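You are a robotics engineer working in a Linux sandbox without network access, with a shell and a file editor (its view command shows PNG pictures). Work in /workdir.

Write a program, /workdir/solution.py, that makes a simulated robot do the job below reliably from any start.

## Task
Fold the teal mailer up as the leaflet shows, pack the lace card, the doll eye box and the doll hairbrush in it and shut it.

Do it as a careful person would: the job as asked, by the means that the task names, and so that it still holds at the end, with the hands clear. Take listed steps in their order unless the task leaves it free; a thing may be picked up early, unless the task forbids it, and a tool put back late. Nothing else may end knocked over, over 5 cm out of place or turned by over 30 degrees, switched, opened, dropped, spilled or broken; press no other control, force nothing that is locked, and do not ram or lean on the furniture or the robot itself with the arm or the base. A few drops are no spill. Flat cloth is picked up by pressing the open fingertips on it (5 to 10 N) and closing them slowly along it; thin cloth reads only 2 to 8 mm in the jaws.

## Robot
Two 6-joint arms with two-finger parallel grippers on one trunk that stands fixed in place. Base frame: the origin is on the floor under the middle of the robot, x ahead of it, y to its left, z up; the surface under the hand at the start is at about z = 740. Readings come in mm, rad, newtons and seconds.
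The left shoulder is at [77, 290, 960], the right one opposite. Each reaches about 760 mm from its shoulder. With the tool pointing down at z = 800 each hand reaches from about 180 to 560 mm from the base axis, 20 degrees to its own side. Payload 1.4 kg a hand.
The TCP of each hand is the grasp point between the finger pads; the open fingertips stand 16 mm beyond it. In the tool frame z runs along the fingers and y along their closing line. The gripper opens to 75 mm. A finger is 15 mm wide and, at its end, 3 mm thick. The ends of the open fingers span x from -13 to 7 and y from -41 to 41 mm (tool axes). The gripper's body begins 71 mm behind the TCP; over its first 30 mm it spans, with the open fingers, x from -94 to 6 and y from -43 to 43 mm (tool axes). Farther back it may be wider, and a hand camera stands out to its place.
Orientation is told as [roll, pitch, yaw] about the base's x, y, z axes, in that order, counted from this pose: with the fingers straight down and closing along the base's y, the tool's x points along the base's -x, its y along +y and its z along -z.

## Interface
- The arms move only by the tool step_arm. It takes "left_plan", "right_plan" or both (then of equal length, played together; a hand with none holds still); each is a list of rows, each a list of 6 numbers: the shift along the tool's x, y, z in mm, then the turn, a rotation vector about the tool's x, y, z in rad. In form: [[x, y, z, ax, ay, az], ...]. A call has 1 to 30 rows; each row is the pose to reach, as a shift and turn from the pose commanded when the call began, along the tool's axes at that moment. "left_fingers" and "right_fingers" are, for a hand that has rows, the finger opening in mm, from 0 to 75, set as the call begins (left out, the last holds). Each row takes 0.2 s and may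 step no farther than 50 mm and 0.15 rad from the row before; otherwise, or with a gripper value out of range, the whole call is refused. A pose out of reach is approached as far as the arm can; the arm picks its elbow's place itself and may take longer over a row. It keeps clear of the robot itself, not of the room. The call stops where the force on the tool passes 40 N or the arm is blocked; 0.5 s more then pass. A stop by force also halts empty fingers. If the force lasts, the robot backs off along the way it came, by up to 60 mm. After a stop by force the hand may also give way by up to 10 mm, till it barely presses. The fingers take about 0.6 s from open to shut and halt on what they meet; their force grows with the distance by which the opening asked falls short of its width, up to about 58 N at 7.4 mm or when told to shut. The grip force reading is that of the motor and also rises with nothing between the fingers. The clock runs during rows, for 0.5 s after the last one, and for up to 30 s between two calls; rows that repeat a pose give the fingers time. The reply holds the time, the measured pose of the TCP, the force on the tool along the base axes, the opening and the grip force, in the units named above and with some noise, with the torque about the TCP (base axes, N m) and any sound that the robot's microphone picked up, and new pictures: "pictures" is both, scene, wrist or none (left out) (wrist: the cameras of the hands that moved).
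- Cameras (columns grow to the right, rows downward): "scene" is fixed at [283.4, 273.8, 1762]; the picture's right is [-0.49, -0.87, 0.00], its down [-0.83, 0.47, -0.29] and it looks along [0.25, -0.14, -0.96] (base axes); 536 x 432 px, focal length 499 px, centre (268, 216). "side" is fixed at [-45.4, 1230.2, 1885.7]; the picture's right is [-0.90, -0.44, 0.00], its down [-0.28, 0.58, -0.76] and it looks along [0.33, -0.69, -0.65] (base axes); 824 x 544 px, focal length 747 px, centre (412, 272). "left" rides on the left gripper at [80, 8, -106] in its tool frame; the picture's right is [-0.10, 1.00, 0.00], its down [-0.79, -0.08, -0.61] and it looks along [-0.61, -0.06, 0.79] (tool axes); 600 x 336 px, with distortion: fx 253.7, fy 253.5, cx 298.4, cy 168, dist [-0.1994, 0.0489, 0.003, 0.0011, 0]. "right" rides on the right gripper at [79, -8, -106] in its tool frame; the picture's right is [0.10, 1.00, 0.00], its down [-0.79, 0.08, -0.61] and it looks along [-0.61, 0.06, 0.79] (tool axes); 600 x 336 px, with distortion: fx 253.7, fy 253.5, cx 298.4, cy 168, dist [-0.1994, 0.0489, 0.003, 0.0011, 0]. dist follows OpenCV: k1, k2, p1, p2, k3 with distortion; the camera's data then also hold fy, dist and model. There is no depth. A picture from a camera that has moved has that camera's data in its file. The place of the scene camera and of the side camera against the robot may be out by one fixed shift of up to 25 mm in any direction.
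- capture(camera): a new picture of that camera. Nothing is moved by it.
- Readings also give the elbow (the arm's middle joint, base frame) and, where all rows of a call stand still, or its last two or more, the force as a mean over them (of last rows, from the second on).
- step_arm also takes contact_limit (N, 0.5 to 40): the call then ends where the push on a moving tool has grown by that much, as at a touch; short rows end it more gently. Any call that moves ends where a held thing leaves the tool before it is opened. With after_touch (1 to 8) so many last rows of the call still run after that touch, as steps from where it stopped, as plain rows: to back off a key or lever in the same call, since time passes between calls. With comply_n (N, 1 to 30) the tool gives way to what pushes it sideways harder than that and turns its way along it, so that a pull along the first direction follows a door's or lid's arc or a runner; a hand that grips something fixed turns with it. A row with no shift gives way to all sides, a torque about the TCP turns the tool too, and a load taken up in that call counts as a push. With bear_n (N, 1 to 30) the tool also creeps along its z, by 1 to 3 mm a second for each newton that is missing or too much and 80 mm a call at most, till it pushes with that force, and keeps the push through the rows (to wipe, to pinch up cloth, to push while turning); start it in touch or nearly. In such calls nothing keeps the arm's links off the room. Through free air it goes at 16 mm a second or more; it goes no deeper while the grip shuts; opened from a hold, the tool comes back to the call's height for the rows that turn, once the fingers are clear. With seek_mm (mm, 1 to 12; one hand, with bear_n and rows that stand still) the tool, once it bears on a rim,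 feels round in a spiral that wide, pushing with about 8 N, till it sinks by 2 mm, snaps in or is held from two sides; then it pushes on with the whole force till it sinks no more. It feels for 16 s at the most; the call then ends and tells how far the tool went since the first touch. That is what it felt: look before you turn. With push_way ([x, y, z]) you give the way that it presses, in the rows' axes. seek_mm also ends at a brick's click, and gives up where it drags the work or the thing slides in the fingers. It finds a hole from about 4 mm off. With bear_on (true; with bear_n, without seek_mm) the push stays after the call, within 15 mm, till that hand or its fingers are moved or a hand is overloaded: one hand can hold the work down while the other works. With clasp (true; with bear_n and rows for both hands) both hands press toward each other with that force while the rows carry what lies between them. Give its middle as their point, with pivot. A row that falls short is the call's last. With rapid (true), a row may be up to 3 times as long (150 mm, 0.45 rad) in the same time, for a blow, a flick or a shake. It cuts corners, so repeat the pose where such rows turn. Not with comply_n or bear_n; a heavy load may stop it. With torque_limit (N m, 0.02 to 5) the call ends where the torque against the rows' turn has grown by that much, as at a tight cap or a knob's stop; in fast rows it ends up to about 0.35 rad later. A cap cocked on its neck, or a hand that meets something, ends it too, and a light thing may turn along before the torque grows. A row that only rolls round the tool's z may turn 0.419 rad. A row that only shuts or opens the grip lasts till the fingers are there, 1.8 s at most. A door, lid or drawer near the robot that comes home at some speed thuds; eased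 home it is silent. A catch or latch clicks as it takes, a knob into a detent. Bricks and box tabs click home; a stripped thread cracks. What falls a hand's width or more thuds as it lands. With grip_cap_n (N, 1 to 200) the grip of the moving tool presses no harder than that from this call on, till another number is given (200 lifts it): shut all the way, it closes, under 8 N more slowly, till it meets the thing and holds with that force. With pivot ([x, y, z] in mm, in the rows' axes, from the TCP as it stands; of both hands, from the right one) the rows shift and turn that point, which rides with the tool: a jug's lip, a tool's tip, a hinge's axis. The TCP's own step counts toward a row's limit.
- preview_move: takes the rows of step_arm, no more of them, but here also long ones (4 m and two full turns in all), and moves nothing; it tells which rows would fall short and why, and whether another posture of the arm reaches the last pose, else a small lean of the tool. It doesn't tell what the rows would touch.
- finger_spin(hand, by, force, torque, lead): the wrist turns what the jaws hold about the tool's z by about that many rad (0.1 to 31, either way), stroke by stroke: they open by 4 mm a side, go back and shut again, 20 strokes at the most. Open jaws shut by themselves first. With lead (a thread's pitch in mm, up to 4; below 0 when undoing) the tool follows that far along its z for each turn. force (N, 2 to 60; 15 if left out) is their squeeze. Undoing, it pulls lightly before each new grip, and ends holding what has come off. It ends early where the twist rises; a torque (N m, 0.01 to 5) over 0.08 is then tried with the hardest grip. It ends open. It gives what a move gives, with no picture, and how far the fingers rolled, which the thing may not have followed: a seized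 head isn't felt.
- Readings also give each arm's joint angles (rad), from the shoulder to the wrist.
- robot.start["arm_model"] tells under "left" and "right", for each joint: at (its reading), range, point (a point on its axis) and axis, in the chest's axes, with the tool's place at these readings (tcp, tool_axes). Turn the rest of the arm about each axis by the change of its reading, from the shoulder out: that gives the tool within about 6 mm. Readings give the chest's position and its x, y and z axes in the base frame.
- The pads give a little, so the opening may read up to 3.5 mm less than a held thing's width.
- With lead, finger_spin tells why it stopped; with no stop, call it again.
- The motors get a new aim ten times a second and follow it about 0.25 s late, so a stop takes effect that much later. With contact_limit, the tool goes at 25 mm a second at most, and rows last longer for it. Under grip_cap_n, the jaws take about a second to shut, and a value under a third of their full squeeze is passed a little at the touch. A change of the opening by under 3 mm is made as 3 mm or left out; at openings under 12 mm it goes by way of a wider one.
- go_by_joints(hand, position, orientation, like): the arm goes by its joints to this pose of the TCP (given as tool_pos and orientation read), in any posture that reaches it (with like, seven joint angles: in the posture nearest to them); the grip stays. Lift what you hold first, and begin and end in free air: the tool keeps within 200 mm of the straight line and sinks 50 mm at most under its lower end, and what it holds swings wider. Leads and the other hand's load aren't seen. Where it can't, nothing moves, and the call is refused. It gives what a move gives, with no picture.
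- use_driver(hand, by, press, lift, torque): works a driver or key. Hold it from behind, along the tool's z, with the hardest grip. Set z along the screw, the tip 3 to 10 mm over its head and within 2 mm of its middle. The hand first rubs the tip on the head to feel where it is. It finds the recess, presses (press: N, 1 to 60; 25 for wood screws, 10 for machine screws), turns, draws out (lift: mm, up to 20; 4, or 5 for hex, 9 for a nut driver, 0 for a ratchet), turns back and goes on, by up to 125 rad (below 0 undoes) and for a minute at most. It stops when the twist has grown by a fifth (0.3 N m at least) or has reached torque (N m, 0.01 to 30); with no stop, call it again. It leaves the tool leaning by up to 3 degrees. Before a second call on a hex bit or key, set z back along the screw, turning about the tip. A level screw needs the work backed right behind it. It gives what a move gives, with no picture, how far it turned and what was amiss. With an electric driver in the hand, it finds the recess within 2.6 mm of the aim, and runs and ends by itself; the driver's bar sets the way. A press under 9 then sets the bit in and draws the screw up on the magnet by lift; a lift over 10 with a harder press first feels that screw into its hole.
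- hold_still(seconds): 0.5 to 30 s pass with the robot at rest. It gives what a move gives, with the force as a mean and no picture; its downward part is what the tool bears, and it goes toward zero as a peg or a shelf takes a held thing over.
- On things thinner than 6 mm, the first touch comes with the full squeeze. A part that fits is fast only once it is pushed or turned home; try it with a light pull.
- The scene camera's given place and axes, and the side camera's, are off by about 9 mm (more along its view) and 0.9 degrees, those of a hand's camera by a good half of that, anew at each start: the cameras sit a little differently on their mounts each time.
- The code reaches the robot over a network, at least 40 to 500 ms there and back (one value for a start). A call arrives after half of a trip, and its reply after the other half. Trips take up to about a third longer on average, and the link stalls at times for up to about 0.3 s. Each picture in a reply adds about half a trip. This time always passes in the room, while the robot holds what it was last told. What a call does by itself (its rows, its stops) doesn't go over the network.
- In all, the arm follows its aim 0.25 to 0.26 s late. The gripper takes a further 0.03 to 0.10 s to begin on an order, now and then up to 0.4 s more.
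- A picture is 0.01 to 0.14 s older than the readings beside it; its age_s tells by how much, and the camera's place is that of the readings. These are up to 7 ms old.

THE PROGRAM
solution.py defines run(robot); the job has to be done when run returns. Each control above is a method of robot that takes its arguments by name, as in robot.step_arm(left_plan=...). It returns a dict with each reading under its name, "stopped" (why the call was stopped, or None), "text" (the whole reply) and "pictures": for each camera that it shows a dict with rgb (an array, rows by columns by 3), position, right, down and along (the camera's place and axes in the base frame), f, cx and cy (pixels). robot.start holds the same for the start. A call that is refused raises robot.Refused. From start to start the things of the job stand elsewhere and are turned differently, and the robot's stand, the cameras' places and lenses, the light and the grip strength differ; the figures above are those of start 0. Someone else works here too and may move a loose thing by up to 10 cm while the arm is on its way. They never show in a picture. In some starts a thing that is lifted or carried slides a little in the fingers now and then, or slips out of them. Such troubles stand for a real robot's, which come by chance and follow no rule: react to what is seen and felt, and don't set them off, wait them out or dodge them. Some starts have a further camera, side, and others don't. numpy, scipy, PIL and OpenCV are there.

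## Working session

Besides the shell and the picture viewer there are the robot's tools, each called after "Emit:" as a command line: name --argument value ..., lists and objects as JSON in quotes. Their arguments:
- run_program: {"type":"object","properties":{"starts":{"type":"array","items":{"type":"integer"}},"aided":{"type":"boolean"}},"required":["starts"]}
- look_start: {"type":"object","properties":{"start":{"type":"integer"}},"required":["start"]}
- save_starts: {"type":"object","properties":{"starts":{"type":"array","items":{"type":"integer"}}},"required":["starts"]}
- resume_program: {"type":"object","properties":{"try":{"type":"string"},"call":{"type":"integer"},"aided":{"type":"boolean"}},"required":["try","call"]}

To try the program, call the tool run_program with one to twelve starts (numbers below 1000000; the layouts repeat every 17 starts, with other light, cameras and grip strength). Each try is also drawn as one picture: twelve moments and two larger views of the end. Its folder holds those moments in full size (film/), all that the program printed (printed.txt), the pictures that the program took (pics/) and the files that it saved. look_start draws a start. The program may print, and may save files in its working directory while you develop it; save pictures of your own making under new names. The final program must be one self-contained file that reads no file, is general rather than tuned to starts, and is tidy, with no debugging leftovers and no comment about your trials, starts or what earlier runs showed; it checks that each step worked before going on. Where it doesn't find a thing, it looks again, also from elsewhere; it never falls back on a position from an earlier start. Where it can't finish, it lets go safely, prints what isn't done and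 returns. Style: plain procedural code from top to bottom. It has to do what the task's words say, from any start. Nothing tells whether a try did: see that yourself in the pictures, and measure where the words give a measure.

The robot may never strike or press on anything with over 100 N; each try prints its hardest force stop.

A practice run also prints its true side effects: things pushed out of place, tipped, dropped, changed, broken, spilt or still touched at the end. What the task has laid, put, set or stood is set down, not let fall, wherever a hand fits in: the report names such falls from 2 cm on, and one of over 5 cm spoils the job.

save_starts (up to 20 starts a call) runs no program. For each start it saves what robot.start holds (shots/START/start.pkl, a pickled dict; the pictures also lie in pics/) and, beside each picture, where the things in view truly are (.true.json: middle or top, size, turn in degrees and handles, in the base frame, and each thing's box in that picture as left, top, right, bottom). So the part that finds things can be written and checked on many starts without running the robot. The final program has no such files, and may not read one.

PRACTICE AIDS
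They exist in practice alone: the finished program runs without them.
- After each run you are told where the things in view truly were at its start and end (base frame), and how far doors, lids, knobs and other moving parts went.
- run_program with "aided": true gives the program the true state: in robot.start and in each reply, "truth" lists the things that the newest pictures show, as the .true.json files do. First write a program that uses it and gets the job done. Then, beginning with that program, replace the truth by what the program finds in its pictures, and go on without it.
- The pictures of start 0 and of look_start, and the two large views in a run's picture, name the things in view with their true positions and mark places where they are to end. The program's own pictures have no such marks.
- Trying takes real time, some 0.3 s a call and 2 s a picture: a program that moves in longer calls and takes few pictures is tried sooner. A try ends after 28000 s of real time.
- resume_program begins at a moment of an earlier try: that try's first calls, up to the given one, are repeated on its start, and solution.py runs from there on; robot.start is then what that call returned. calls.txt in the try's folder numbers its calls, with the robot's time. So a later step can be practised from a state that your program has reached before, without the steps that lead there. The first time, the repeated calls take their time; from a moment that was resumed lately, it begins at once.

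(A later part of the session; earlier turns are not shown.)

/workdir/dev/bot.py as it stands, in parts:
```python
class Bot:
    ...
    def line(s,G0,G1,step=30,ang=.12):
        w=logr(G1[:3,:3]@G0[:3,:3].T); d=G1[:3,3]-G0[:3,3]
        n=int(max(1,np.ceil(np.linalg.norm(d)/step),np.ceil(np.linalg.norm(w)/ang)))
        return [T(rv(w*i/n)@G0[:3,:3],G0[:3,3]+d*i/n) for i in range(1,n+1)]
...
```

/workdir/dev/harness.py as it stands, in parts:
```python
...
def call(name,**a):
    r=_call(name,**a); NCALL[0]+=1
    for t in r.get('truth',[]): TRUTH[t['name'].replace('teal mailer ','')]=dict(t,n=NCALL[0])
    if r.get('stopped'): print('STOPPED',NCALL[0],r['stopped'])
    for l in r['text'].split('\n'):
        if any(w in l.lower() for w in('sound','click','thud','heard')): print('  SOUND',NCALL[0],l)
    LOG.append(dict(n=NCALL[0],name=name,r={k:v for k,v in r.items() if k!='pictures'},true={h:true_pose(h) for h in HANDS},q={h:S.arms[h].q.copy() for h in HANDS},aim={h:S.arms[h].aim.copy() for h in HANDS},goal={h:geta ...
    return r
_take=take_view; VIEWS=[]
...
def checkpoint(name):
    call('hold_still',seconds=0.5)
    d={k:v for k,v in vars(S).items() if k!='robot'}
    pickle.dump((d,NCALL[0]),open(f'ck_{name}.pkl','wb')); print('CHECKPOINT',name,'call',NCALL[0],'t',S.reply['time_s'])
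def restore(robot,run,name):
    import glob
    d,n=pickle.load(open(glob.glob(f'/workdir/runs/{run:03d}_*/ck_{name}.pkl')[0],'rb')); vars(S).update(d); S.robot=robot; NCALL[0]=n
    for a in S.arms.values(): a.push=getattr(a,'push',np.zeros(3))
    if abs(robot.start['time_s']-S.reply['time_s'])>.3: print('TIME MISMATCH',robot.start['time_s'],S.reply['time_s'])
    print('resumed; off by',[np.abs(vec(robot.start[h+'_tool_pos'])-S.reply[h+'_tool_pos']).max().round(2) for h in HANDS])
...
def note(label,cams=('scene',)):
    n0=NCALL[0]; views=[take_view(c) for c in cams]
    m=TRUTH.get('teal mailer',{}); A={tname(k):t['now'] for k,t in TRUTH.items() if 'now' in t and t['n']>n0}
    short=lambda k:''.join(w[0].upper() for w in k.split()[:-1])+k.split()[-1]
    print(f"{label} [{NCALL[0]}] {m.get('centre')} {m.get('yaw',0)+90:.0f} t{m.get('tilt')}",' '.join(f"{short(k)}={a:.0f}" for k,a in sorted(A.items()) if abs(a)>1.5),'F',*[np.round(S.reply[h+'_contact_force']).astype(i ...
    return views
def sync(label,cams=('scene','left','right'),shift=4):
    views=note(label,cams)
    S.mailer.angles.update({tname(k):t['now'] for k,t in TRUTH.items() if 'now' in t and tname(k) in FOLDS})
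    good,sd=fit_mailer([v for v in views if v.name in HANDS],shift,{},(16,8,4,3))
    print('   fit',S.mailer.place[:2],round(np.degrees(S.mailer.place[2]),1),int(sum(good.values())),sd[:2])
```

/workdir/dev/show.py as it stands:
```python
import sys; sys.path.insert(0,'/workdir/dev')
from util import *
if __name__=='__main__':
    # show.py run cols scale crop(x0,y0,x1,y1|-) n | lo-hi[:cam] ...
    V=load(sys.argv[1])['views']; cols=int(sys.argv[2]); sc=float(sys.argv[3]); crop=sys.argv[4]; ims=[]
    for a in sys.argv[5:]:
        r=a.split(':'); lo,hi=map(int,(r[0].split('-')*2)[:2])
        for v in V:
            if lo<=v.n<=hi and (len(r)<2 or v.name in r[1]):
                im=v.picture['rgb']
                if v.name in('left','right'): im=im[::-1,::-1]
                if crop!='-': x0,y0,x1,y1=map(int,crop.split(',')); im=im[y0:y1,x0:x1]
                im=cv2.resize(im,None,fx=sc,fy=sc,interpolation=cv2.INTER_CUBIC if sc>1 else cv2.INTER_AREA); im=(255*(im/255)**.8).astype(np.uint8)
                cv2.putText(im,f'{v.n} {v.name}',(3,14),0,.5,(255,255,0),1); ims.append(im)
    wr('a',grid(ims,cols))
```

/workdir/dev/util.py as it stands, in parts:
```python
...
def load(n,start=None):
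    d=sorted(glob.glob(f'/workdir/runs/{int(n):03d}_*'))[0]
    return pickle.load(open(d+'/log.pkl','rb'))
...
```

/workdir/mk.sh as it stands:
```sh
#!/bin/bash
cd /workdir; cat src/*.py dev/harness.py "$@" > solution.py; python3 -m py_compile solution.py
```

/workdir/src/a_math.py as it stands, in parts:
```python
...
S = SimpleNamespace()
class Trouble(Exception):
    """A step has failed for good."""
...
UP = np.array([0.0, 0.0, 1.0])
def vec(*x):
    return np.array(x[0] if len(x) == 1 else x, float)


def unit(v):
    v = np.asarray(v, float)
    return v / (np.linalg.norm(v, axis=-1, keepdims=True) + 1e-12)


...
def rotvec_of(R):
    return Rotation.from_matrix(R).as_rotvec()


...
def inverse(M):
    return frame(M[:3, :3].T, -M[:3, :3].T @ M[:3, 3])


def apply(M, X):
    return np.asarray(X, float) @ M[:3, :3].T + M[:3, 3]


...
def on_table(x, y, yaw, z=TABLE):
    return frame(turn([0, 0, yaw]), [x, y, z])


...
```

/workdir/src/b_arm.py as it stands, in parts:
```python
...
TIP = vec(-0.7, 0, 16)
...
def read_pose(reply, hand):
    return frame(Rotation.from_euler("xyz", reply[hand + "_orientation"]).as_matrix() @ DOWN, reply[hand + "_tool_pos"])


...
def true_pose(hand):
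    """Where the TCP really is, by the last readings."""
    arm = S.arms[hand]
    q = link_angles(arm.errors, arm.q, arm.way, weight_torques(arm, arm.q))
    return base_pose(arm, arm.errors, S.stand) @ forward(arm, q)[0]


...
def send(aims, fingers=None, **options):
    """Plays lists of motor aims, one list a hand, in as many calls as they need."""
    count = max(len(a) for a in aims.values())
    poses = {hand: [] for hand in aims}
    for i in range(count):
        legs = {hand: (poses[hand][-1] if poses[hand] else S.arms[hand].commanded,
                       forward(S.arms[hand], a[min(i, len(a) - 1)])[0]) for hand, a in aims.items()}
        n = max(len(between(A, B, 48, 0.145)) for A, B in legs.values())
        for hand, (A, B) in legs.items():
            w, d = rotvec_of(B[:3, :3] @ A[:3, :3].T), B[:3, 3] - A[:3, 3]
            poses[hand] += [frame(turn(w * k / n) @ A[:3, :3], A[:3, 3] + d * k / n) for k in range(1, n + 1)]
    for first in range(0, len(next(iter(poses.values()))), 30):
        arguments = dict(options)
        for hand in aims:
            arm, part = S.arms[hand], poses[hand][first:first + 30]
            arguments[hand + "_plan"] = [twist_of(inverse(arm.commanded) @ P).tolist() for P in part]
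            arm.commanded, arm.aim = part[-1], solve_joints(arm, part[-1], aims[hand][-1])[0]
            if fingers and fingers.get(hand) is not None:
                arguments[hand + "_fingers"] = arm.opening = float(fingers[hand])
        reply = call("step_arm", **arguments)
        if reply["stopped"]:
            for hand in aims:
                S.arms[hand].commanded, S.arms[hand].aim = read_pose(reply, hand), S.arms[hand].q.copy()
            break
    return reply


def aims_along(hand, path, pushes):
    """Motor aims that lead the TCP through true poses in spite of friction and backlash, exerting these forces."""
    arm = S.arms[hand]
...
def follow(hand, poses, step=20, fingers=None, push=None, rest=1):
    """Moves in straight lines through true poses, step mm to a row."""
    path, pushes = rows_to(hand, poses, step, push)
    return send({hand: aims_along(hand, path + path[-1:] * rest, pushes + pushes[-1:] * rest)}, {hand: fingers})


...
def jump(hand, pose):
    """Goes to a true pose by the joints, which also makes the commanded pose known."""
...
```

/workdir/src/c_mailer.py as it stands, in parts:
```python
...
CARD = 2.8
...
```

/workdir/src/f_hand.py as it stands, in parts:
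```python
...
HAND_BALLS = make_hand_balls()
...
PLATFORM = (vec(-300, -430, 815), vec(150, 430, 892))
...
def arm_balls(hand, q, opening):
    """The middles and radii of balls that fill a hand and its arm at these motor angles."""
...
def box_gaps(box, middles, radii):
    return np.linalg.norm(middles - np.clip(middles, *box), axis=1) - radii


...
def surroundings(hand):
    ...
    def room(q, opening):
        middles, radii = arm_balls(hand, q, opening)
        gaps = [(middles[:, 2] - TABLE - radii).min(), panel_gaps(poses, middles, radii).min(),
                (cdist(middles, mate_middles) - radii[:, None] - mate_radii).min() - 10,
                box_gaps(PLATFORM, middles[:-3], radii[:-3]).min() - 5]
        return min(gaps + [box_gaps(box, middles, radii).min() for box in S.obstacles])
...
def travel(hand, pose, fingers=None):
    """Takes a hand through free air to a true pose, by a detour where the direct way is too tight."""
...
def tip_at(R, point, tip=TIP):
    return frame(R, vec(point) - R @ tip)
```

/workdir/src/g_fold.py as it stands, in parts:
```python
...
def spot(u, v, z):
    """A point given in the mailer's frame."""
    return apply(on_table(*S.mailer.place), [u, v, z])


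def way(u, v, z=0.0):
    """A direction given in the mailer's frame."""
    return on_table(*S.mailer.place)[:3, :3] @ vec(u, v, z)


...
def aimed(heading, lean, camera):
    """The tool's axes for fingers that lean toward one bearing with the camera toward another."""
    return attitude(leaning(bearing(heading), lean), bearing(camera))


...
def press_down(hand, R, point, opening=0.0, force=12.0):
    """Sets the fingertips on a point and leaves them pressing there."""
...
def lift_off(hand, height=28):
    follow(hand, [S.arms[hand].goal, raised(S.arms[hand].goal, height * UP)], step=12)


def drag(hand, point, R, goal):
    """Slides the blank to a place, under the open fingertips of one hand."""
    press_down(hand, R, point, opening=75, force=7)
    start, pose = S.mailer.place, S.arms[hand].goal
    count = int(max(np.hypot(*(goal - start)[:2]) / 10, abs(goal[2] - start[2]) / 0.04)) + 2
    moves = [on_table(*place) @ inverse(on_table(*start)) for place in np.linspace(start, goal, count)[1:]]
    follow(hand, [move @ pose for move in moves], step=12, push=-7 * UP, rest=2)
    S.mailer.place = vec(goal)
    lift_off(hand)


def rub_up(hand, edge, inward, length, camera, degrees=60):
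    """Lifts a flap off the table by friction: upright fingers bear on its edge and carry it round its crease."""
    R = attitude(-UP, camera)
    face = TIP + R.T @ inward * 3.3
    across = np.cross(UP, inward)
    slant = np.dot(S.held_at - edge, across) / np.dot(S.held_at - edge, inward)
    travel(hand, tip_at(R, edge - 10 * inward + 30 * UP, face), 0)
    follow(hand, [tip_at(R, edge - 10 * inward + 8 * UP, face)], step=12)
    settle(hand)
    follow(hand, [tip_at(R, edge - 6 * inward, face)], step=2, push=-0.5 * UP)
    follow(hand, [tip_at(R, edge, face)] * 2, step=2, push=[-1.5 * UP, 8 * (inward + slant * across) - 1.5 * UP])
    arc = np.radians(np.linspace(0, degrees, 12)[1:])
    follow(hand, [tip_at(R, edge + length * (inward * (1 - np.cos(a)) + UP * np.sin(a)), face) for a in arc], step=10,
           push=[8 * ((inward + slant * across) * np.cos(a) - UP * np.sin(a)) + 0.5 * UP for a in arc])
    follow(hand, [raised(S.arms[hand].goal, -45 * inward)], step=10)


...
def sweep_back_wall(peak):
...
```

Emit:
resume_program --try "004_start5" --call 81 --aided true

```text
start 5: the program ran to its end; ended at 200 s after 45 calls; force stops 0; side effects: mailer is still touched; picture: runs/010_start5/film.png
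truly, at the start (base frame, mm): teal mailer middle [386.0, 19.0, 741.0], turned -92.0 degrees; lace card middle [515.0, -240.0, 748.0], turned 31.0 degrees; teal mailer inside top [390.0, 19.0, 743.0], turned -92.0 degrees; doll eye box middle [673.0, -175.0, 748.0], turned -64.0 degrees; doll hairbrush middle [595.0, -211.0, 748.0], turned -94.0 degrees; teal mailer front wall middle [288.0, 23.0, 741.0], turned to 0.0 degrees (shut 90.0, open 0.0); teal mailer left front ear middle [293.0, 145.0, 741.0], turned to -0.0 degrees (shut 90.0, open 0.0); teal mailer right front ear middle [285.0, -100.0, 741.0], turned to -0.0 degrees (shut 90.0, open 0.0); teal mailer left outer wall middle [391.0, 154.0, 741.0], turned to 0.0 degrees (shut 90.0, open 0.0); teal mailer right outer wall middle [381.0, -116.0, 741.0], turned to -0.0 degrees (shut 90.0, open 0.0); teal mailer left wall top middle [392.0, 194.0, 741.0], turned to 0.0 degrees (shut 90.0, open 0.0); pinned hair strip middle [335.0, -358.0, 756.0], turned 180.0 degrees; teal mailer back wall middle [484.0, 15.0, 741.0], turned to -0.0 degrees (shut 90.0, open 0.0); pinned hair strip middle [335.0, -646.0, 756.0], turned 0.0 degrees; teal mailer right wall top middle [379.0, -156.0, 741.0], turned to 0.0 degrees (shut 90.0, open 0.0); teal mailer left inner wall middle [393.0, 233.0, 741.0], turned to 0.0 degrees (shut 90.0, open 0.0)
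truly, at the end (base frame, mm): teal mailer middle [354.0, 20.0, 741.0], turned -97.0 degrees; lace card middle [515.0, -240.0, 748.0], turned 31.0 degrees; teal mailer inside top [358.0, 20.0, 743.0], turned -97.0 degrees; doll eye box middle [673.0, -175.0, 748.0], turned -64.0 degrees; doll hairbrush middle [595.0, -211.0, 748.0], turned -94.0 degrees; teal mailer front wall middle [257.0, 33.0, 742.0], turned to 0.1 degrees (shut 90.0, open 0.0); teal mailer left inner wall middle [382.0, 232.0, 742.0], turned to 0.0 degrees (shut 90.0, open 0.0); teal mailer right outer wall middle [336.0, -114.0, 741.0], turned to 0.0 degrees (shut 90.0, open 0.0); teal mailer right front ear middle [242.0, -89.0, 742.0], turned to 0.0 degrees (shut 90.0, open 0.0); teal mailer left wall top middle [376.0, 194.0, 741.0], turned to 0.0 degrees (shut 90.0, open 0.0); teal mailer right wall top middle [331.0, -153.0, 741.0], turned to -0.0 degrees (shut 90.0, open 0.0); teal mailer left outer wall middle [371.0, 154.0, 741.0], turned to 0.0 degrees (shut 90.0, open 0.0); teal mailer left back ear middle [465.0, 129.0, 741.0], turned to -0.0 degrees (shut 90.0, open 0.0); teal mailer back wall middle [451.0, 7.0, 741.0], turned to -0.0 degrees (shut 90.0, open 0.0); teal mailer right back ear middle [434.0, -114.0, 742.0], turned to 0.0 degrees (shut 90.0, open 0.0); teal mailer right inner wall middle [326.0, -192.0, 742.0], turned to 0.0 degrees (shut 90.0, open 0.0)
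truly, parts that move: teal mailer front wall turns from 90 (shut) to 0 (open) degrees: 0 at the start, 0 to 0.1 on the way, 0.1 at the end; teal mailer left front ear turns from 90 (shut) to 0 (open) degrees: -0 at the start, -0 to -0 on the way, 0 at the end; teal mailer right front ear turns from 90 (shut) to 0 (open) degrees: -0 at the start, -0 to -0 on the way, 0 at the end; teal mailer left outer wall turns from 90 (shut) to 0 (open) degrees: 0 at the start, 0 to 0 on the way, 0 at the end; teal mailer right outer wall turns from 90 (shut) to 0 (open) degrees: -0 at the start, -0 to -0 on the way, 0 at the end; teal mailer left wall top turns from 90 (shut) to 0 (open) degrees: 0 at the start, 0 to 0 on the way, 0 at the end; teal mailer back wall turns from 90 (shut) to 0 (open) degrees: -0 at the start, -0 to -0 on the way, -0 at the end; teal mailer right wall top turns from 90 (shut) to 0 (open) degrees: 0 at the start, 0 to 0 on the way, -0 at the end
resumed; off by [np.float64(0.3), np.float64(0.2)]
dragged [89] [373.0, 67.0, 741.0] -5 t0  F [ 0  0 -2] [ 0  1 -1]
   fit [369.1  71.8] -5.1 247 [0.8 0.8]
CHECKPOINT placed call 90 t 140.3
held [95] [373.0, 67.0, 741.0] -5 t0  F [ 0  0 -2] [ 0 -1  4]
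ear [107] [354.0, 29.0, 741.0] -4 t0  F [ 4 -1 -2] [0 0 4]
   fit [368.   66.4] -7.4 13 [1.8 3. ]
CHECKPOINT ear call 108 t 173.5
under [112] [354.0, 20.0, 742.0] -7 t0  F [1 0 2] [0 0 3]
45 [114] [354.0, 20.0, 742.0] -7 t0  F [1 1 2] [ 0 -1  3]
90 [116] [354.0, 20.0, 741.0] -7 t0  F [ 2  0 -2] [-1  0  3]
130 [118] [354.0, 20.0, 741.0] -7 t0  F [ 1  1 -2] [0 0 4]
168 [120] [354.0, 20.0, 741.0] -7 t0  F [1 1 1] [ 0 -2  2]
back [125] [354.0, 20.0, 741.0] -7 t0  F [-3 -4  2] [-1  0  3]
   fit [364.4  59.2] -11.4 43 [3.  3.5]
CHECKPOINT back call 126 t 199.4
real 42 cpu 1
```

```bash
cd /workdir && cat > dev/lg.py <<'E'
# lg.py run hand lo hi : tip (mailer frame at end), goal error, force
exec(open('/workdir/dev/off.py').read())
L=load(sys.argv[1]); h=sys.argv[2]; lo,hi=int(sys.argv[3]),int(sys.argv[4])
for e in L['log']:
    if lo<=e['n']<=hi and e['name']!='capture':
        t=apply(e['true'][h],TIP); g=apply(e['goal'][h],TIP); r=e['r']
        print(e['n'],'%.0fs'%r['time_s'],'tip',t-[0,0,740],'err',t-g,'rot %.1f'%np.degrees(np.linalg.norm(rotvec_of(e['true'][h][:3,:3].T@e['goal'][h][:3,:3]))),'F',r[h+'_contact_force'],'w',r[h+'_grip_width'],'aim-q',((e['aim'][h]-e['q'][h])*1000).round().astype(int),r['stopped'] or '')
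        if len(sys.argv)>5: print(r['text'][:int(sys.argv[5])])
E
python3 dev/lg.py 10 left 82 88; python3 dev/lg.py 10 right 91 96;  python3 dev/lg.py 10 right 94 94 500; python3 dev/lg.py 10 left 99 106
```

```text
82 128s tip [384.7  60.   30.6] err [ 1.5 -2.8 -0.2] rot 0.5 F [-0.2, 0.0, 1.3] w 75.0 aim-q [ 2 11 -5 -4 -5  2] 
83 130s tip [380.4  63.3   7.9] err [-2.8  0.4 -0.9] rot 0.6 F [-0.1, 0.3, 0.6] w 75.0 aim-q [ -3  14   6 -10   8  -1] 
84 132s tip [383.   63.4   1.8] err [-0.2  0.6 -1. ] rot 0.3 F [3.3, -1.8, 9.8] w 74.9 aim-q [ -4  46  26 -30  24   3] 
85 134s tip [377.3 126.4   4.6] err [ 12.3 -13.6   1.8] rot 3.6 F [2.4, -4.3, 4.8] w 74.7 aim-q [-17  18  32  15  33 -20] 
86 136s tip [364.4 140.3  30.5] err [-0.6  0.3 -0.3] rot 0.2 F [-0.8, 0.2, -2.1] w 75.0 aim-q [ -4 -12 -16  14   8  -5] 
87 139s tip [323.9 189.9 170.6] err [-1.1 -0.1  0.6] rot 0.1 F [-0.1, 0.0, -1.8] w 0.0 aim-q [ -6 -11 -13   7   7  -8] 
91 147s tip [ 592.  -337.4  349.5] err [ 278.4 -327.7  314.6] rot 49.7 F [-2.0, -0.5, -0.1] w 0.0 aim-q [  5  12  11 -16  -6   9] 
92 151s tip [323.5 -11.8  38.4] err [ 9.8 -2.1  3.5] rot 1.3 F [2.1, -0.9, 2.4] w 0.0 aim-q [ 20  25  26 -26 -14  22] 
93 153s tip [325.4  -8.1  19.7] err [11.7  1.5  6.8] rot 1.6 F [-0.5, -1.5, 2.9] w 0.0 aim-q [ 16  30  10 -27  -8  21] 
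94 154s tip [319.3 -10.8   6.8] err [ 5.6 -1.1 -0.1] rot 1.0 F [-0.4, -0.9, 3.9] w 0.0 aim-q [ 12  91  45 202  65 -31] 
96 158s tip [319.3 -10.8   6.8] err [ 5.6 -1.1 -0.1] rot 1.0 F [-0.2, -0.7, 3.3] w 0.0 aim-q [ 12  91  45 202  65 -31] 
94 154s tip [319.3 -10.8   6.8] err [ 5.6 -1.1 -0.1] rot 1.0 F [-0.4, -0.9, 3.9] w 0.0 aim-q [ 12  91  45 202  65 -31] 
time_s: 154.3
left_tool_pos: [327.1, 185.7, 927.9]
left_orientation: [-0.017, -0.019, -0.487]
left_contact_force: [0.2, -0.2, -1.7]
left_torque: [-0.03, -0.02, 0.01]
left_grip_width: 0.0
left_grip_force: 40.8
left_joint angles: [0.405, 0.237, 0.0, 1.763, 1.124, 1.552, -0.082]
left_elbow: [136.0, 268.0, 1217.0]
right_tool_pos: [312.2, -20.6, 757.9]
right_orientation: [0.866, -0.295, -0.36]
right_contact_force: [-0.4, -0.9, 3.9]
right_torque: [-0.01, 0.01, 0.03]
right_grip_width: 0.0
right_grip_fo
99 161s tip [469.3 229.1   7.5] err [-1.9  1.  -0.5] rot 0.5 F [-2.1, 0.6, -2.3] w 0.0 aim-q [ -5 -15 -10   2   0   5] 
100 162s tip [472.7 227.8   8.2] err [ 1.4 -0.4  0.2] rot 0.3 F [0.7, -0.8, -1.3] w 0.0 aim-q [ -3 -15  -7  -4  -2   5] 
101 163s tip [470.2 228.2   8.4] err [-1.  -0.   0.4] rot 0.3 F [4.5, -1.0, -0.3] w 0.0 aim-q [  0 -14   9   2   6   5] 
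102 165s tip [467.5 226.4  -0.3] err [-3.4  2.2 -0.3] rot 0.6 F [-3.0, 1.9, 3.1] w 0.0 aim-q [  7  20   3 -14   4   8] 
103 167s tip [437.4 180.3   2. ] err [-33.  -37.9   2. ] rot 9.6 F [-1.4, 2.3, 1.2] w 0.0 aim-q [  6  20   8  10 -20   6] 
104 170s tip [443.4 171.8  34. ] err [-24.5 -18.  -15.4] rot 6.2 F [0.5, 0.5, -0.8] w 0.0 aim-q [  5 -11 -13   6   6   6] 
105 172s tip [469.2 234.4  46.8] err [-2.6 -0.2 -2.6] rot 0.7 F [3.6, -0.9, -1.5] w 0.0 aim-q [ -4 -21   9 -12  10  -7] 
```

```bash
cd /workdir && python3 dev/show.py 10 2 1 - 95:scene 124-125:side
```

```text
(no output)
```

View /workdir/tmp/a.png

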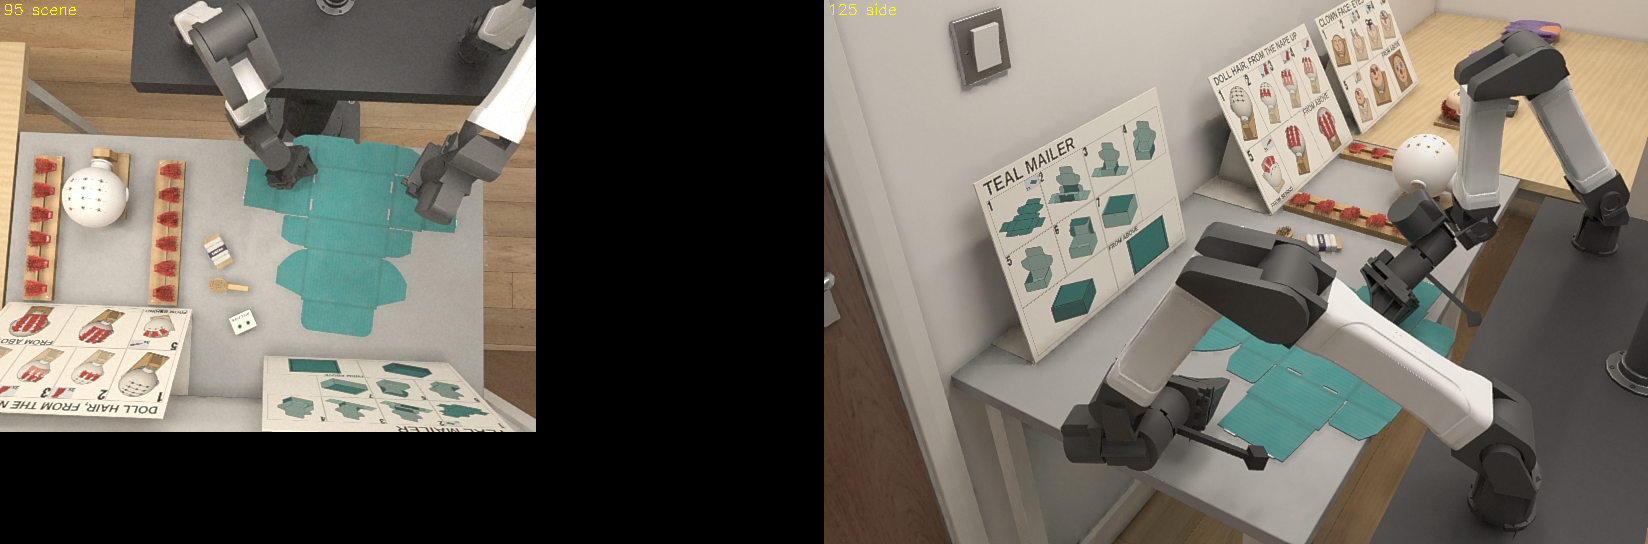

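```bash
cd /workdir && python3 - <<'E'
exec(open('/workdir/dev/off.py').read())
L=load(10); vars(S).update(L['S'])
for e in L['log']:
    if e['n'] in (91,92,93,94):
        print(e['n'],[l for l in e['r']['text'].split('\n') if not l.startswith(('left_','right_','time','chest'))], [k for k in e['r'] if not k.startswith(('left_','right_'))])
        h='right'
        for q in (e['q'][h],e['aim'][h]):
            m,r=arm_balls(h,q,0); g=box_gaps(PLATFORM,m[:-3],r[:-3]); print(np.degrees(q),g.min().round(),m[g.argmin()],g.argmin(),len(HAND_BALLS))
E
sed -n 90,96p runs/010_start5/calls.txt | cut -c1-300
```

```text
91 ["right joints allow a turn about the tool's z of: [1.745, -2.269]"] ['stopped', 'text', 'time_s', "right joints allow a turn about the tool's z of", 'chest position', 'chest axes', 'truth']
[-7.5 14.3 81.  24.  84.4 15.4] 272.0 [ 143.4 -311.2 1214.4] 94 91
[-7.2 14.9 81.6 23.1 84.  16. ] 272.0 [ 146.6 -311.2 1213.6] 94 91
92 ["right hand out of reach, approached as far as the arm can: row 17 (row 17: the arm would meet the robot's body; short by 12.0 mm and 0.035 rad)", "right joints allow a turn about the tool's z of: [1.047, -3.142]"] ['stopped', 'text', 'time_s', 'right hand out of reach, approached as far as the arm can', "right joints allow a turn about the tool's z of", 'chest position', 'chest axes', 'truth']
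[ 35.3  28.1 150.5 -49.9  74.5  55.5] 13.0 [185.4 -63.  833.8] 90 91
[ 36.4  29.5 152.  -51.4  73.7  56.7] -0.0 [172.  -65.  830.1] 90 91
93 ["right joints allow a turn about the tool's z of: [1.047, -2.793]"] ['stopped', 'text', 'time_s', "right joints allow a turn about the tool's z of", 'chest position', 'chest axes', 'truth']
[ 35.6  34.6 149.5 -56.1  74.5  55.5] 15.0 [187.  -60.6 813.5] 90 91
[ 36.5  36.3 150.  -57.7  74.   56.7] 7.0 [178.7 -60.1 809.6] 90 91
94 ["right hand out of reach, approached as far as the arm can: row 5 (row 5: the arm would meet the robot's body; short by 10.0 mm and 0.035 rad)", "right joints allow a turn about the tool's z of: [1.047, -2.618]"] ['stopped', 'text', 'time_s', 'right hand out of reach, approached as far as the arm can', "right joints allow a turn about the tool's z of", 'chest position', 'chest axes', 'truth']
[ 35.8  36.8 149.3 -56.1  74.7  55.8] 12.0 [182.8 -62.3 805.2] 90 91
[ 36.5  42.  151.9 -44.6  78.4  54. ] 17.0 [140.  -95.3 776.3] 90 91
90 140.3 s hold_still
91 147.2 s step_arm
92 151.2 s step_arm
93 152.6 s step_arm
94 154.3 s step_arm
95 154.4 s capture
96 157.7 s step_arm
```

```bash
cd /workdir
python3 - <<'E'
s=open('src/b_arm.py').read()
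s=s.replace('''                S.arms[hand].commanded, S.arms[hand].aim = read_pose(reply, hand), S.arms[hand].q.copy()
            break
''','''                S.arms[hand].commanded, S.arms[hand].aim = read_pose(reply, hand), S.arms[hand].q.copy()
            break
        for hand in aims:
            if f"{hand} hand out of reach" in reply["text"]:
                jump(hand, true_pose(hand))
                raise Trouble(f"the {hand} arm was held back")
''')
open('src/b_arm.py','w').write(s)
s=open('src/f_hand.py').read()
s=s.replace("box_gaps(PLATFORM, middles[:-3], radii[:-3]).min() - 5]","box_gaps(PLATFORM, middles[:-3], radii[:-3]).min() - 15]")
open('src/f_hand.py','w').write(s)
s=open('src/g_fold.py').read()
a=s.index("def drag("); b=s.index("def rub_up")
s=s[:a]+'''def drag(hand, point, R, goal, force=6.0):
    """Slides the blank to a place, under the open fingertips of one hand."""
    press_down(hand, R, point, opening=75, force=force)
    start, pose = S.mailer.place, S.arms[hand].goal
    count = int(max(np.hypot(*(goal - start)[:2]) / 8, abs(goal[2] - start[2]) / 0.03)) + 2
    moves = [on_table(*place) @ inverse(on_table(*start)) for place in np.linspace(start, goal, count)[1:]]
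    along = unit(apply(moves[-1], point) - point)
    follow(hand, [pose] + [move @ pose for move in moves], step=12, push=force * (0.6 * along - UP), rest=2)
    note('slid')
    S.mailer.place = vec(goal)
    follow(hand, [S.arms[hand].goal], push=-force * UP)
    lift_off(hand)


'''+s[b:]
open('src/g_fold.py','w').write(s)
s=open('dev/harness.py').read()
s=s.replace("    for l in r['text'].split('\\n'):\n","    for l in r['text'].split('\\n'):\n        if 'out of reach' in l: print('  REACH',NCALL[0],l[:6],l[55:200])\n")
open('dev/harness.py','w').write(s)
E
cat > dev/e6.py <<'E'
def main(robot):
    restore(robot,4,'cal'); S.obstacles=[]
    for i in range(2):
        drag('left',spot(45,40,CARD),aimed(0,0,180),vec(368,100,0),(8,5)[i])
        travel('left',tip_at(aimed(0,0,150),spot(-40,90,170)),0); sync('dragged',('scene','left'),8)
    checkpoint('placed')
    press_down('right',aimed(78,50,180),spot(-45,-86,CARD),force=15); note('held')
    rub_up('left',spot(88,151.5,0),way(0,-1),57,way(-1,0)); sync('ear',('scene','left'))
    checkpoint('ear')
    sweep_back_wall(168); sync('back',('scene','left','side'))
    checkpoint('back')
E
./mk.sh dev/e6.py
```

```text
(no output)
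```

Emit:
resume_program --try "004_start5" --call 81 --aided true

```text
start 5: the program ran to its end; ended at 209 s after 54 calls; force stops 0; side effects: mailer is still touched; picture: runs/011_start5/film.png
truly, at the start (base frame, mm): teal mailer middle [386.0, 19.0, 741.0], turned -92.0 degrees; lace card middle [515.0, -240.0, 748.0], turned 31.0 degrees; teal mailer inside top [390.0, 19.0, 743.0], turned -92.0 degrees; doll eye box middle [673.0, -175.0, 748.0], turned -64.0 degrees; doll hairbrush middle [595.0, -211.0, 748.0], turned -94.0 degrees; teal mailer front wall middle [288.0, 23.0, 741.0], turned to 0.0 degrees (shut 90.0, open 0.0); teal mailer left front ear middle [293.0, 145.0, 741.0], turned to -0.0 degrees (shut 90.0, open 0.0); teal mailer right front ear middle [285.0, -100.0, 741.0], turned to -0.0 degrees (shut 90.0, open 0.0); teal mailer left outer wall middle [391.0, 154.0, 741.0], turned to 0.0 degrees (shut 90.0, open 0.0); teal mailer right outer wall middle [381.0, -116.0, 741.0], turned to -0.0 degrees (shut 90.0, open 0.0); teal mailer left wall top middle [392.0, 194.0, 741.0], turned to 0.0 degrees (shut 90.0, open 0.0); pinned hair strip middle [335.0, -358.0, 756.0], turned 180.0 degrees; teal mailer back wall middle [484.0, 15.0, 741.0], turned to -0.0 degrees (shut 90.0, open 0.0); pinned hair strip middle [335.0, -646.0, 756.0], turned 0.0 degrees; teal mailer right wall top middle [379.0, -156.0, 741.0], turned to 0.0 degrees (shut 90.0, open 0.0); teal mailer left inner wall middle [393.0, 233.0, 741.0], turned to 0.0 degrees (shut 90.0, open 0.0)
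truly, at the end (base frame, mm): teal mailer middle [378.0, 84.0, 742.0], turned -95.0 degrees; lace card middle [515.0, -240.0, 748.0], turned 31.0 degrees; teal mailer inside top [382.0, 84.0, 743.0], turned -95.0 degrees; doll eye box middle [673.0, -175.0, 748.0], turned -64.0 degrees; doll hairbrush middle [595.0, -211.0, 748.0], turned -94.0 degrees; teal mailer right front ear middle [272.0, -30.0, 742.0], turned to 0.0 degrees (shut 90.0, open 0.0); teal mailer right outer wall middle [367.0, -50.0, 742.0], turned to 0.0 degrees (shut 90.0, open 0.0); teal mailer left inner wall middle [395.0, 298.0, 742.0], turned to -0.0 degrees (shut 90.0, open 0.0); teal mailer left wall top middle [392.0, 259.0, 742.0], turned to -0.0 degrees (shut 90.0, open 0.0); teal mailer right wall top middle [364.0, -90.0, 742.0], turned to -0.0 degrees (shut 90.0, open 0.0); teal mailer left outer wall middle [389.0, 219.0, 742.0], turned to 0.0 degrees (shut 90.0, open 0.0); teal mailer front wall middle [281.0, 92.0, 742.0], turned to 0.1 degrees (shut 90.0, open 0.0); teal mailer left back ear middle [484.0, 199.0, 742.0], turned to -0.0 degrees (shut 90.0, open 0.0); teal mailer right inner wall middle [361.0, -129.0, 742.0], turned to 0.0 degrees (shut 90.0, open 0.0); teal mailer right back ear middle [465.0, -45.0, 742.0], turned to 0.2 degrees (shut 90.0, open 0.0); teal mailer left front ear middle [291.0, 214.0, 742.0], turned to 0.0 degrees (shut 90.0, open 0.0)
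truly, parts that move: teal mailer front wall turns from 90 (shut) to 0 (open) degrees: 0 at the start, 0 to 0.1 on the way, 0.1 at the end; teal mailer left front ear turns from 90 (shut) to 0 (open) degrees: -0 at the start, -0 to -0 on the way, 0 at the end; teal mailer right front ear turns from 90 (shut) to 0 (open) degrees: -0 at the start, -0 to -0 on the way, 0 at the end; teal mailer left outer wall turns from 90 (shut) to 0 (open) degrees: 0 at the start, 0 to 0 on the way, 0 at the end; teal mailer right outer wall turns from 90 (shut) to 0 (open) degrees: -0 at the start, -0 to -0 on the way, 0 at the end; teal mailer left wall top turns from 90 (shut) to 0 (open) degrees: 0 at the start, 0 to 0 on the way, -0 at the end; teal mailer back wall turns from 90 (shut) to 0 (open) degrees: -0 at the start, -0 to -0 on the way, -0 at the end; teal mailer right wall top turns from 90 (shut) to 0 (open) degrees: 0 at the start, 0 to 0 on the way, -0 at the end
resumed; off by [np.float64(0.3), np.float64(0.2)]
slid [86] [375.0, 80.0, 741.0] -2 t0  F [ 3 -4  7] [ 0  1 -1]
dragged [91] [375.0, 80.0, 742.0] -2 t0  F [ 3 -1  0] [ 0  1 -1]
   fit [370.7  84.1] -1.7 239 [0.8 0.8]
slid [96] [374.0, 88.0, 741.0] -2 t0  F [ 4 -4  2] [ 0  0 -1]
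dragged [101] [374.0, 88.0, 741.0] -2 t0  F [ 3 -1  0] [ 1 -1 -2]
   fit [369.7  91.4] -1.4 234 [0.8 0.8]
CHECKPOINT placed call 102 t 157.3
held [106] [374.0, 88.0, 742.0] -2 t0  F [ 3 -1  0] [ 0 -1 17]
ear [116] [374.0, 88.0, 742.0] -2 t0  F [ 3 -1 -2] [ 0 -2 15]
   fit [371.1  91.9] -1.6 126 [0.7 0.7]
CHECKPOINT ear call 117 t 183.0
under [121] [378.0, 84.0, 742.0] -5 t0  F [0 1 1] [ 0 -1 16]
45 [123] [378.0, 84.0, 742.0] -5 t0  F [1 0 1] [ 0  0 15]
90 [125] [378.0, 84.0, 742.0] -5 t0  F [ 2  0 -2] [ 0  0 16]
130 [127] [378.0, 84.0, 742.0] -5 t0  F [ 2  0 -2] [-1  0 15]
168 [129] [378.0, 84.0, 742.0] -5 t0  F [0 0 2] [ 0 -1 17]
back [134] [378.0, 84.0, 742.0] -5 t0  F [-2 -3  2] [ 0 -1 15]
   fit [376.2  88.7] -4.4 162 [0.9 0.6]
CHECKPOINT back call 135 t 208.9
real 48 cpu 1
```

```bash
cd /workdir && python3 dev/lg.py 11 left 82 96;  python3 dev/lg.py 11 left 107 114; echo; python3 dev/lg.py 9 left 86 96
```

```text
82 128s tip [426.6  59.6  31.2] err [-1.6 -1.7  0.4] rot 0.3 F [-5.0, 2.7, 1.3] w 75.0 aim-q [  1  15 -10 -11  -4   8] 
83 129s tip [426.2  61.6   7.8] err [-2.   0.3 -1. ] rot 0.3 F [1.9, -0.8, 0.4] w 75.0 aim-q [-4 16  3 -6  6  3] 
84 132s tip [428.   61.6   1.3] err [-0.2  0.3 -1.5] rot 0.4 F [2.6, -2.1, 10.2] w 74.9 aim-q [ -5  56  27 -29  17  -3] 
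85 135s tip [413.7 144.6   2.4] err [ 0.7  4.6 -0.4] rot 0.6 F [3.1, -4.3, 6.9] w 75.0 aim-q [-17  32  32  35  87 -22] 
87 136s tip [414.2 142.1   1.9] err [ 1.2  2.1 -0.9] rot 0.2 F [-2.7, 3.8, 7.9] w 74.9 aim-q [  8  50   5 -14   5  10] 
88 139s tip [412.7 139.5  30.8] err [-0.3 -0.5 -0. ] rot 0.2 F [-1.1, 0.2, -2.8] w 75.0 aim-q [  2 -12 -15  13  -3   6] 
89 142s tip [326.7 190.8 169.4] err [-1.3  0.8 -0.6] rot 0.3 F [3.1, -1.3, -0.3] w 0.0 aim-q [  4 -13   6   9   7  -5] 
92 145s tip [416.1 121.8  31. ] err [-0.8 -1.   0.2] rot 0.1 F [-4.1, 1.3, 1.2] w 74.4 aim-q [  2  16 -13  -8  -7   7] 
93 146s tip [414.6 122.2   7.5] err [-2.3 -0.7 -1.3] rot 0.2 F [-0.5, 0.0, 1.3] w 74.4 aim-q [-5 16  2 -3 -3  0] 
94 148s tip [416.  124.2   2.1] err [-0.9  1.4 -0.7] rot 0.4 F [-1.8, 0.2, 7.5] w 74.2 aim-q [ -3  38  19 -27  16  -2] 
95 150s tip [413.5 141.5   3.2] err [0.5 1.5 0.4] rot 0.7 F [4.2, -4.2, 2.3] w 74.6 aim-q [-15   9  37   8  49 -10] 
107 169s tip [462.8 253.4  30. ] err [ 1.1 -0.6  0. ] rot 0.1 F [-4.7, -0.2, 1.7] w 0.0 aim-q [-6 12 -6 -9  6  7] 
108 171s tip [460.5 254.7   7.1] err [-1.2  0.7 -0.9] rot 0.3 F [-0.6, -0.7, 1.9] w 0.0 aim-q [-3 13  9 -9  1  4] 
109 172s tip [461.7 254.1   6.9] err [-0.   0.1 -1.1] rot 0.1 F [0.5, 0.5, -1.3] w 0.0 aim-q [  0 -12  -8  -7   1   4] 
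110 173s tip [462.1 254.1   7.5] err [ 0.4  0.1 -0.5] rot 0.1 F [2.0, 0.1, -2.6] w 0.0 aim-q [  0 -14  -8   9  -4   4] 
111 174s tip [459.7 250.5   0.1] err [-1.9  0.5  0.1] rot 0.2 F [-1.3, 1.6, 2.7] w 0.0 aim-q [ 5 22  2 -7 -3  6] 
112 177s tip [456.2 240.4   0.3] err [-5.3 -3.6  0.3] rot 1.4 F [-2.3, 8.6, 2.3] w 0.0 aim-q [  44   28   12   76 -141   33] 
113 180s tip [437.3 196.4  33.7] err [-23.5 -19.1 -15.7] rot 6.2 F [1.0, -0.3, -1.7] w 0.0 aim-q [  4 -16 -11   5   7   7] 
114 182s tip [459.  260.8  46.5] err [-2.9  0.3 -2.8] rot 0.8 F [3.4, -0.6, -1.6] w 0.0 aim-q [ -6 -20   7 -11   4  -3] 

86 135s tip [477.7 184.2   6.5] err [-1.6 -0.2 -1.5] rot 0.1 F [-0.3, 0.4, 0.8] w 0.0 aim-q [ 2 19 -3  1  5  5] 
87 136s tip [475.6 183.5   4.6] err [-3.8 -0.9 -3.4] rot 0.9 F [-6.0, 1.8, 1.5] w 0.0 aim-q [-3 10 -9  2 -6 -6] 
88 137s tip [478.2 183.6   4.8] err [-1.2 -0.8 -3.2] rot 0.4 F [-0.3, -0.3, -1.3] w 0.0 aim-q [ -5 -18  -7  -5  -4  -3] 
89 138s tip [478.6 184.5   7.4] err [-0.7  0.  -0.6] rot 0.4 F [5.5, -2.6, -0.7] w 0.0 aim-q [ -6 -18   5   8   1  -1] 
90 139s tip [478.  185.5   8.7] err [-1.3  1.   0.7] rot 0.5 F [-1.7, -0.4, -1.2] w 0.0 aim-q [ -4 -18  -7   1  -1  -1] 
91 141s tip [479.1 180.9  -0.3] err [-0.1  0.4 -0.3] rot 0.2 F [-5.7, 0.9, 1.8] w 0.0 aim-q [  4  15  -7 -13   4   6] 
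92 144s tip [477.9 170.4  -0.1] err [-1.1 -4.1 -0.1] rot 0.7 F [-4.6, 8.7, 3.5] w 0.0 aim-q [  43   16  -13  -44 -133   36] 
94 147s tip [477.1 153.7  40.6] err [-1.   7.7 -8.7] rot 1.7 F [-7.3, 8.0, 3.9] w 0.0 aim-q [ 30  32  -8 -34 -82  28] 
96 149s tip [478.8 195.4  47.1] err [-0.9 -0.6 -2.3] rot 0.5 F [6.3, -2.2, -0.2] w 0.0 aim-q [ -4 -17   5  -2   7  -1] 
```

```bash
cd /workdir
cat > dev/e6.py <<'E'
def main(robot):
    restore(robot,4,'cal'); S.obstacles=[]
    for i in range(2):
        drag('left',spot(45,40,CARD),aimed(0,0,180),vec(368,100,0),12)
        travel('left',tip_at(aimed(0,0,150),spot(-40,90,170)),0); sync('dragged',('scene','left'),8)
    checkpoint('placed')
    press_down('right',aimed(45,25,180),spot(88,-60,CARD),force=15); note('held')
    rub_up('left',spot(88,151.5,0),way(0,-1),57,way(-1,0)); sync('ear',('scene','left'))
    lift_off('right')
    press_down('right',aimed(78,50,180),spot(-45,-86,CARD),force=15); sync('held',('scene','left'))
    checkpoint('ear')
    sweep_back_wall(168); sync('back',('scene','left','side'))
    checkpoint('back')
E
./mk.sh dev/e6.py
```

```text
(no output)
```

Emit:
resume_program --try "004_start5" --call 81 --aided true

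```text
start 5: the program ran to its end; ended at 230 s after 64 calls; force stops 0; side effects: mailer is still touched; picture: runs/012_start5/film.png
truly, at the start (base frame, mm): teal mailer middle [386.0, 19.0, 741.0], turned -92.0 degrees; lace card middle [515.0, -240.0, 748.0], turned 31.0 degrees; teal mailer inside top [390.0, 19.0, 743.0], turned -92.0 degrees; doll eye box middle [673.0, -175.0, 748.0], turned -64.0 degrees; doll hairbrush middle [595.0, -211.0, 748.0], turned -94.0 degrees; teal mailer front wall middle [288.0, 23.0, 741.0], turned to 0.0 degrees (shut 90.0, open 0.0); teal mailer left front ear middle [293.0, 145.0, 741.0], turned to -0.0 degrees (shut 90.0, open 0.0); teal mailer right front ear middle [285.0, -100.0, 741.0], turned to -0.0 degrees (shut 90.0, open 0.0); teal mailer left outer wall middle [391.0, 154.0, 741.0], turned to 0.0 degrees (shut 90.0, open 0.0); teal mailer right outer wall middle [381.0, -116.0, 741.0], turned to -0.0 degrees (shut 90.0, open 0.0); teal mailer left wall top middle [392.0, 194.0, 741.0], turned to 0.0 degrees (shut 90.0, open 0.0); pinned hair strip middle [335.0, -358.0, 756.0], turned 180.0 degrees; teal mailer back wall middle [484.0, 15.0, 741.0], turned to -0.0 degrees (shut 90.0, open 0.0); pinned hair strip middle [335.0, -646.0, 756.0], turned 0.0 degrees; teal mailer right wall top middle [379.0, -156.0, 741.0], turned to 0.0 degrees (shut 90.0, open 0.0); teal mailer left inner wall middle [393.0, 233.0, 741.0], turned to 0.0 degrees (shut 90.0, open 0.0)
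truly, at the end (base frame, mm): teal mailer middle [365.0, 98.0, 742.0], turned -90.0 degrees; lace card middle [515.0, -240.0, 748.0], turned 31.0 degrees; teal mailer inside top [369.0, 98.0, 744.0], turned -90.0 degrees; doll eye box middle [673.0, -175.0, 748.0], turned -64.0 degrees; doll hairbrush middle [595.0, -211.0, 748.0], turned -94.0 degrees; teal mailer right front ear middle [269.0, -25.0, 743.0], turned to 1.3 degrees (shut 90.0, open 0.0); teal mailer right outer wall middle [365.0, -37.0, 742.0], turned to 1.1 degrees (shut 90.0, open 0.0); teal mailer left wall top middle [364.0, 272.0, 742.0], turned to 1.4 degrees (shut 90.0, open 0.0); teal mailer left inner wall middle [364.0, 312.0, 742.0], turned to 1.3 degrees (shut 90.0, open 0.0); teal mailer right wall top middle [365.0, -77.0, 742.0], turned to -0.1 degrees (shut 90.0, open 0.0); teal mailer left back ear middle [461.0, 217.0, 757.0], turned to 28.1 degrees (shut 90.0, open 0.0); teal mailer left outer wall middle [365.0, 233.0, 742.0], turned to -1.8 degrees (shut 90.0, open 0.0); teal mailer front wall middle [267.0, 97.0, 743.0], turned to 1.2 degrees (shut 90.0, open 0.0); teal mailer right inner wall middle [365.0, -116.0, 743.0], turned to -0.0 degrees (shut 90.0, open 0.0); teal mailer right back ear middle [462.0, -25.0, 742.0], turned to 1.3 degrees (shut 90.0, open 0.0); teal mailer left lid wing middle [559.0, 213.0, 743.0], turned to 0.0 degrees (shut 90.0, open 0.0)
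truly, parts that move: teal mailer front wall turns from 90 (shut) to 0 (open) degrees: 0 at the start, 0 to 3.3 on the way, 1.2 at the end; teal mailer left front ear turns from 90 (shut) to 0 (open) degrees: -0 at the start, -0 to -0 on the way, 0 at the end; teal mailer right front ear turns from 90 (shut) to 0 (open) degrees: -0 at the start, -0 to 8.6 on the way, 1.3 at the end; teal mailer left outer wall turns from 90 (shut) to 0 (open) degrees: 0 at the start, -28.4 to 0.2 on the way, -1.8 at the end; teal mailer right outer wall turns from 90 (shut) to 0 (open) degrees: -0 at the start, -0 to 9.2 on the way, 1.1 at the end; teal mailer left wall top turns from 90 (shut) to 0 (open) degrees: 0 at the start, -2.1 to 6.6 on the way, 1.4 at the end; teal mailer back wall turns from 90 (shut) to 0 (open) degrees: -0 at the start, -0 to 4 on the way, 4 at the end; teal mailer right wall top turns from 90 (shut) to 0 (open) degrees: 0 at the start, -0.1 to 0 on the way, -0.1 at the end
resumed; off by [np.float64(0.3), np.float64(0.2)]
slid [86] [375.0, 93.0, 741.0] -1 t0  F [ 4 -5 11] [ 0  1 -1]
dragged [91] [375.0, 93.0, 741.0] -1 t0  F [ 3 -1  0] [ 1  1 -2]
   fit [370.5  96.4] -1.1 232 [0.8 0.8]
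slid [96] [370.0, 98.0, 741.0] -1 t0  F [ 6 -4 10] [ 0  0 -1]
dragged [101] [370.0, 98.0, 741.0] -1 t0  F [ 4 -1  1] [ 1  0 -1]
   fit [365.6 101.5] -0.8 228 [0.8 0.8]
CHECKPOINT placed call 102 t 160.3
held [106] [370.0, 98.0, 742.0] -1 t0  F [3 0 0] [ 3  2 17]
ear [117] [370.0, 98.0, 742.0] -1 t0 LBear=20 F [ 4 -1  0] [ 2  1 17]
   fit [367.4 102.2] -0.9 123 [0.8 0.7]
held [123] [370.0, 97.0, 741.0] -1 t0 LBear=20 F [ 4 -1 -2] [-1 -1 16]
   fit [367.4 101.9] -0.9 130 [0.7 0.7]
CHECKPOINT ear call 124 t 199.3
under [131] [376.0, 93.0, 742.0] -5 t0 LBear=51 F [1 3 2] [ 0 -2 16]
45 [133] [374.0, 94.0, 750.0] -4 t5 back=3 LBear=34 Louter=-10 RFear=4 Router=4 F [2 3 0] [ 0 -3 16]
90 [135] [365.0, 98.0, 759.0] 1 t9 back=3 front=3 LBear=33 Louter=-13 Ltop=-2 RFear=8 Router=8 F [ 4  4 -2] [ 0 -2 17]
130 [137] [354.0, 103.0, 759.0] 7 t9 back=2 front=3 LBear=34 Louter=-8 RFear=8 Router=8 F [ 6  8 -5] [ 0 -3 16]
168 [139] [350.0, 104.0, 752.0] 8 t6 back=2 LBear=59 RFear=5 Router=5 F [3 6 1] [ 0 -2 16]
back [144] [365.0, 98.0, 742.0] 0 t1 LBear=28 Louter=-2 F [-3 -6  2] [-1 -1 15]
   fit [369.4 101.6] 0.4 25 [1.2 0.7]
CHECKPOINT back call 145 t 229.7
real 58 cpu 2
```

```bash
cd /workdir && python3 dev/lg.py 12 left 125 139; python3 dev/show.py 12 3 1.6 240,100,536,350 131-139:scene 144:scene
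```

```text
125 204s tip [448.  261.1  33.1] err [-2.9 -1.3 -0.9] rot 0.6 F [-0.4, 1.3, 2.1] w 0.0 aim-q [  2  19  -1  -4 -13   1] 
126 206s tip [450.8 262.6   3.8] err [-0.   0.2 -1.2] rot 0.1 F [-2.6, -2.2, 1.3] w 0.0 aim-q [-4 11 -9 -8 -8 -5] 
127 207s tip [450.8 262.5   2.7] err [ 0.   0.1 -2.3] rot 0.3 F [2.7, 1.5, -2.0] w 0.0 aim-q [ -3 -14   3   6  -5   3] 
128 208s tip [450.2 262.2   4.5] err [-0.6 -0.3 -0.5] rot 0.2 F [-0.9, -1.2, -2.0] w 0.0 aim-q [ -3 -13 -15  15   7  -8] 
129 209s tip [451.2 263.    5. ] err [ 0.4  0.5 -0. ] rot 0.1 F [0.0, 0.5, -1.0] w 0.0 aim-q [ -3 -15 -11  11   5  -6] 
130 214s tip [480.7 188.7   3.7] err [ 1.9  6.6 -1.3] rot 1.3 F [1.1, 2.7, 1.8] w 0.0 aim-q [ 16  19   6  -3 -21  12] 
132 216s tip [476.1 192.9  22.7] err [ 8.2 10.6 -9.5] rot 4.1 F [2.1, 3.2, -0.4] w 0.0 aim-q [  7  13  16 -10 -63  39] 
134 218s tip [456.  201.3  40.7] err [21.  18.5 -9.2] rot 7.8 F [4.5, 3.7, -2.5] w 0.0 aim-q [ 21 -10  16  50 -98  21] 
136 220s tip [427.5 205.5  33.3] err [24.8 22.1 -8.4] rot 8.6 F [5.5, 8.2, -4.7] w 0.0 aim-q [ 41  -8  25  82 -74  12] 
138 222s tip [409.7 206.2  12. ] err [26.  22.6 -4.3] rot 7.7 F [2.8, 6.1, 0.8] w 0.0 aim-q [ 35  24  22  60 -71   3] 
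```

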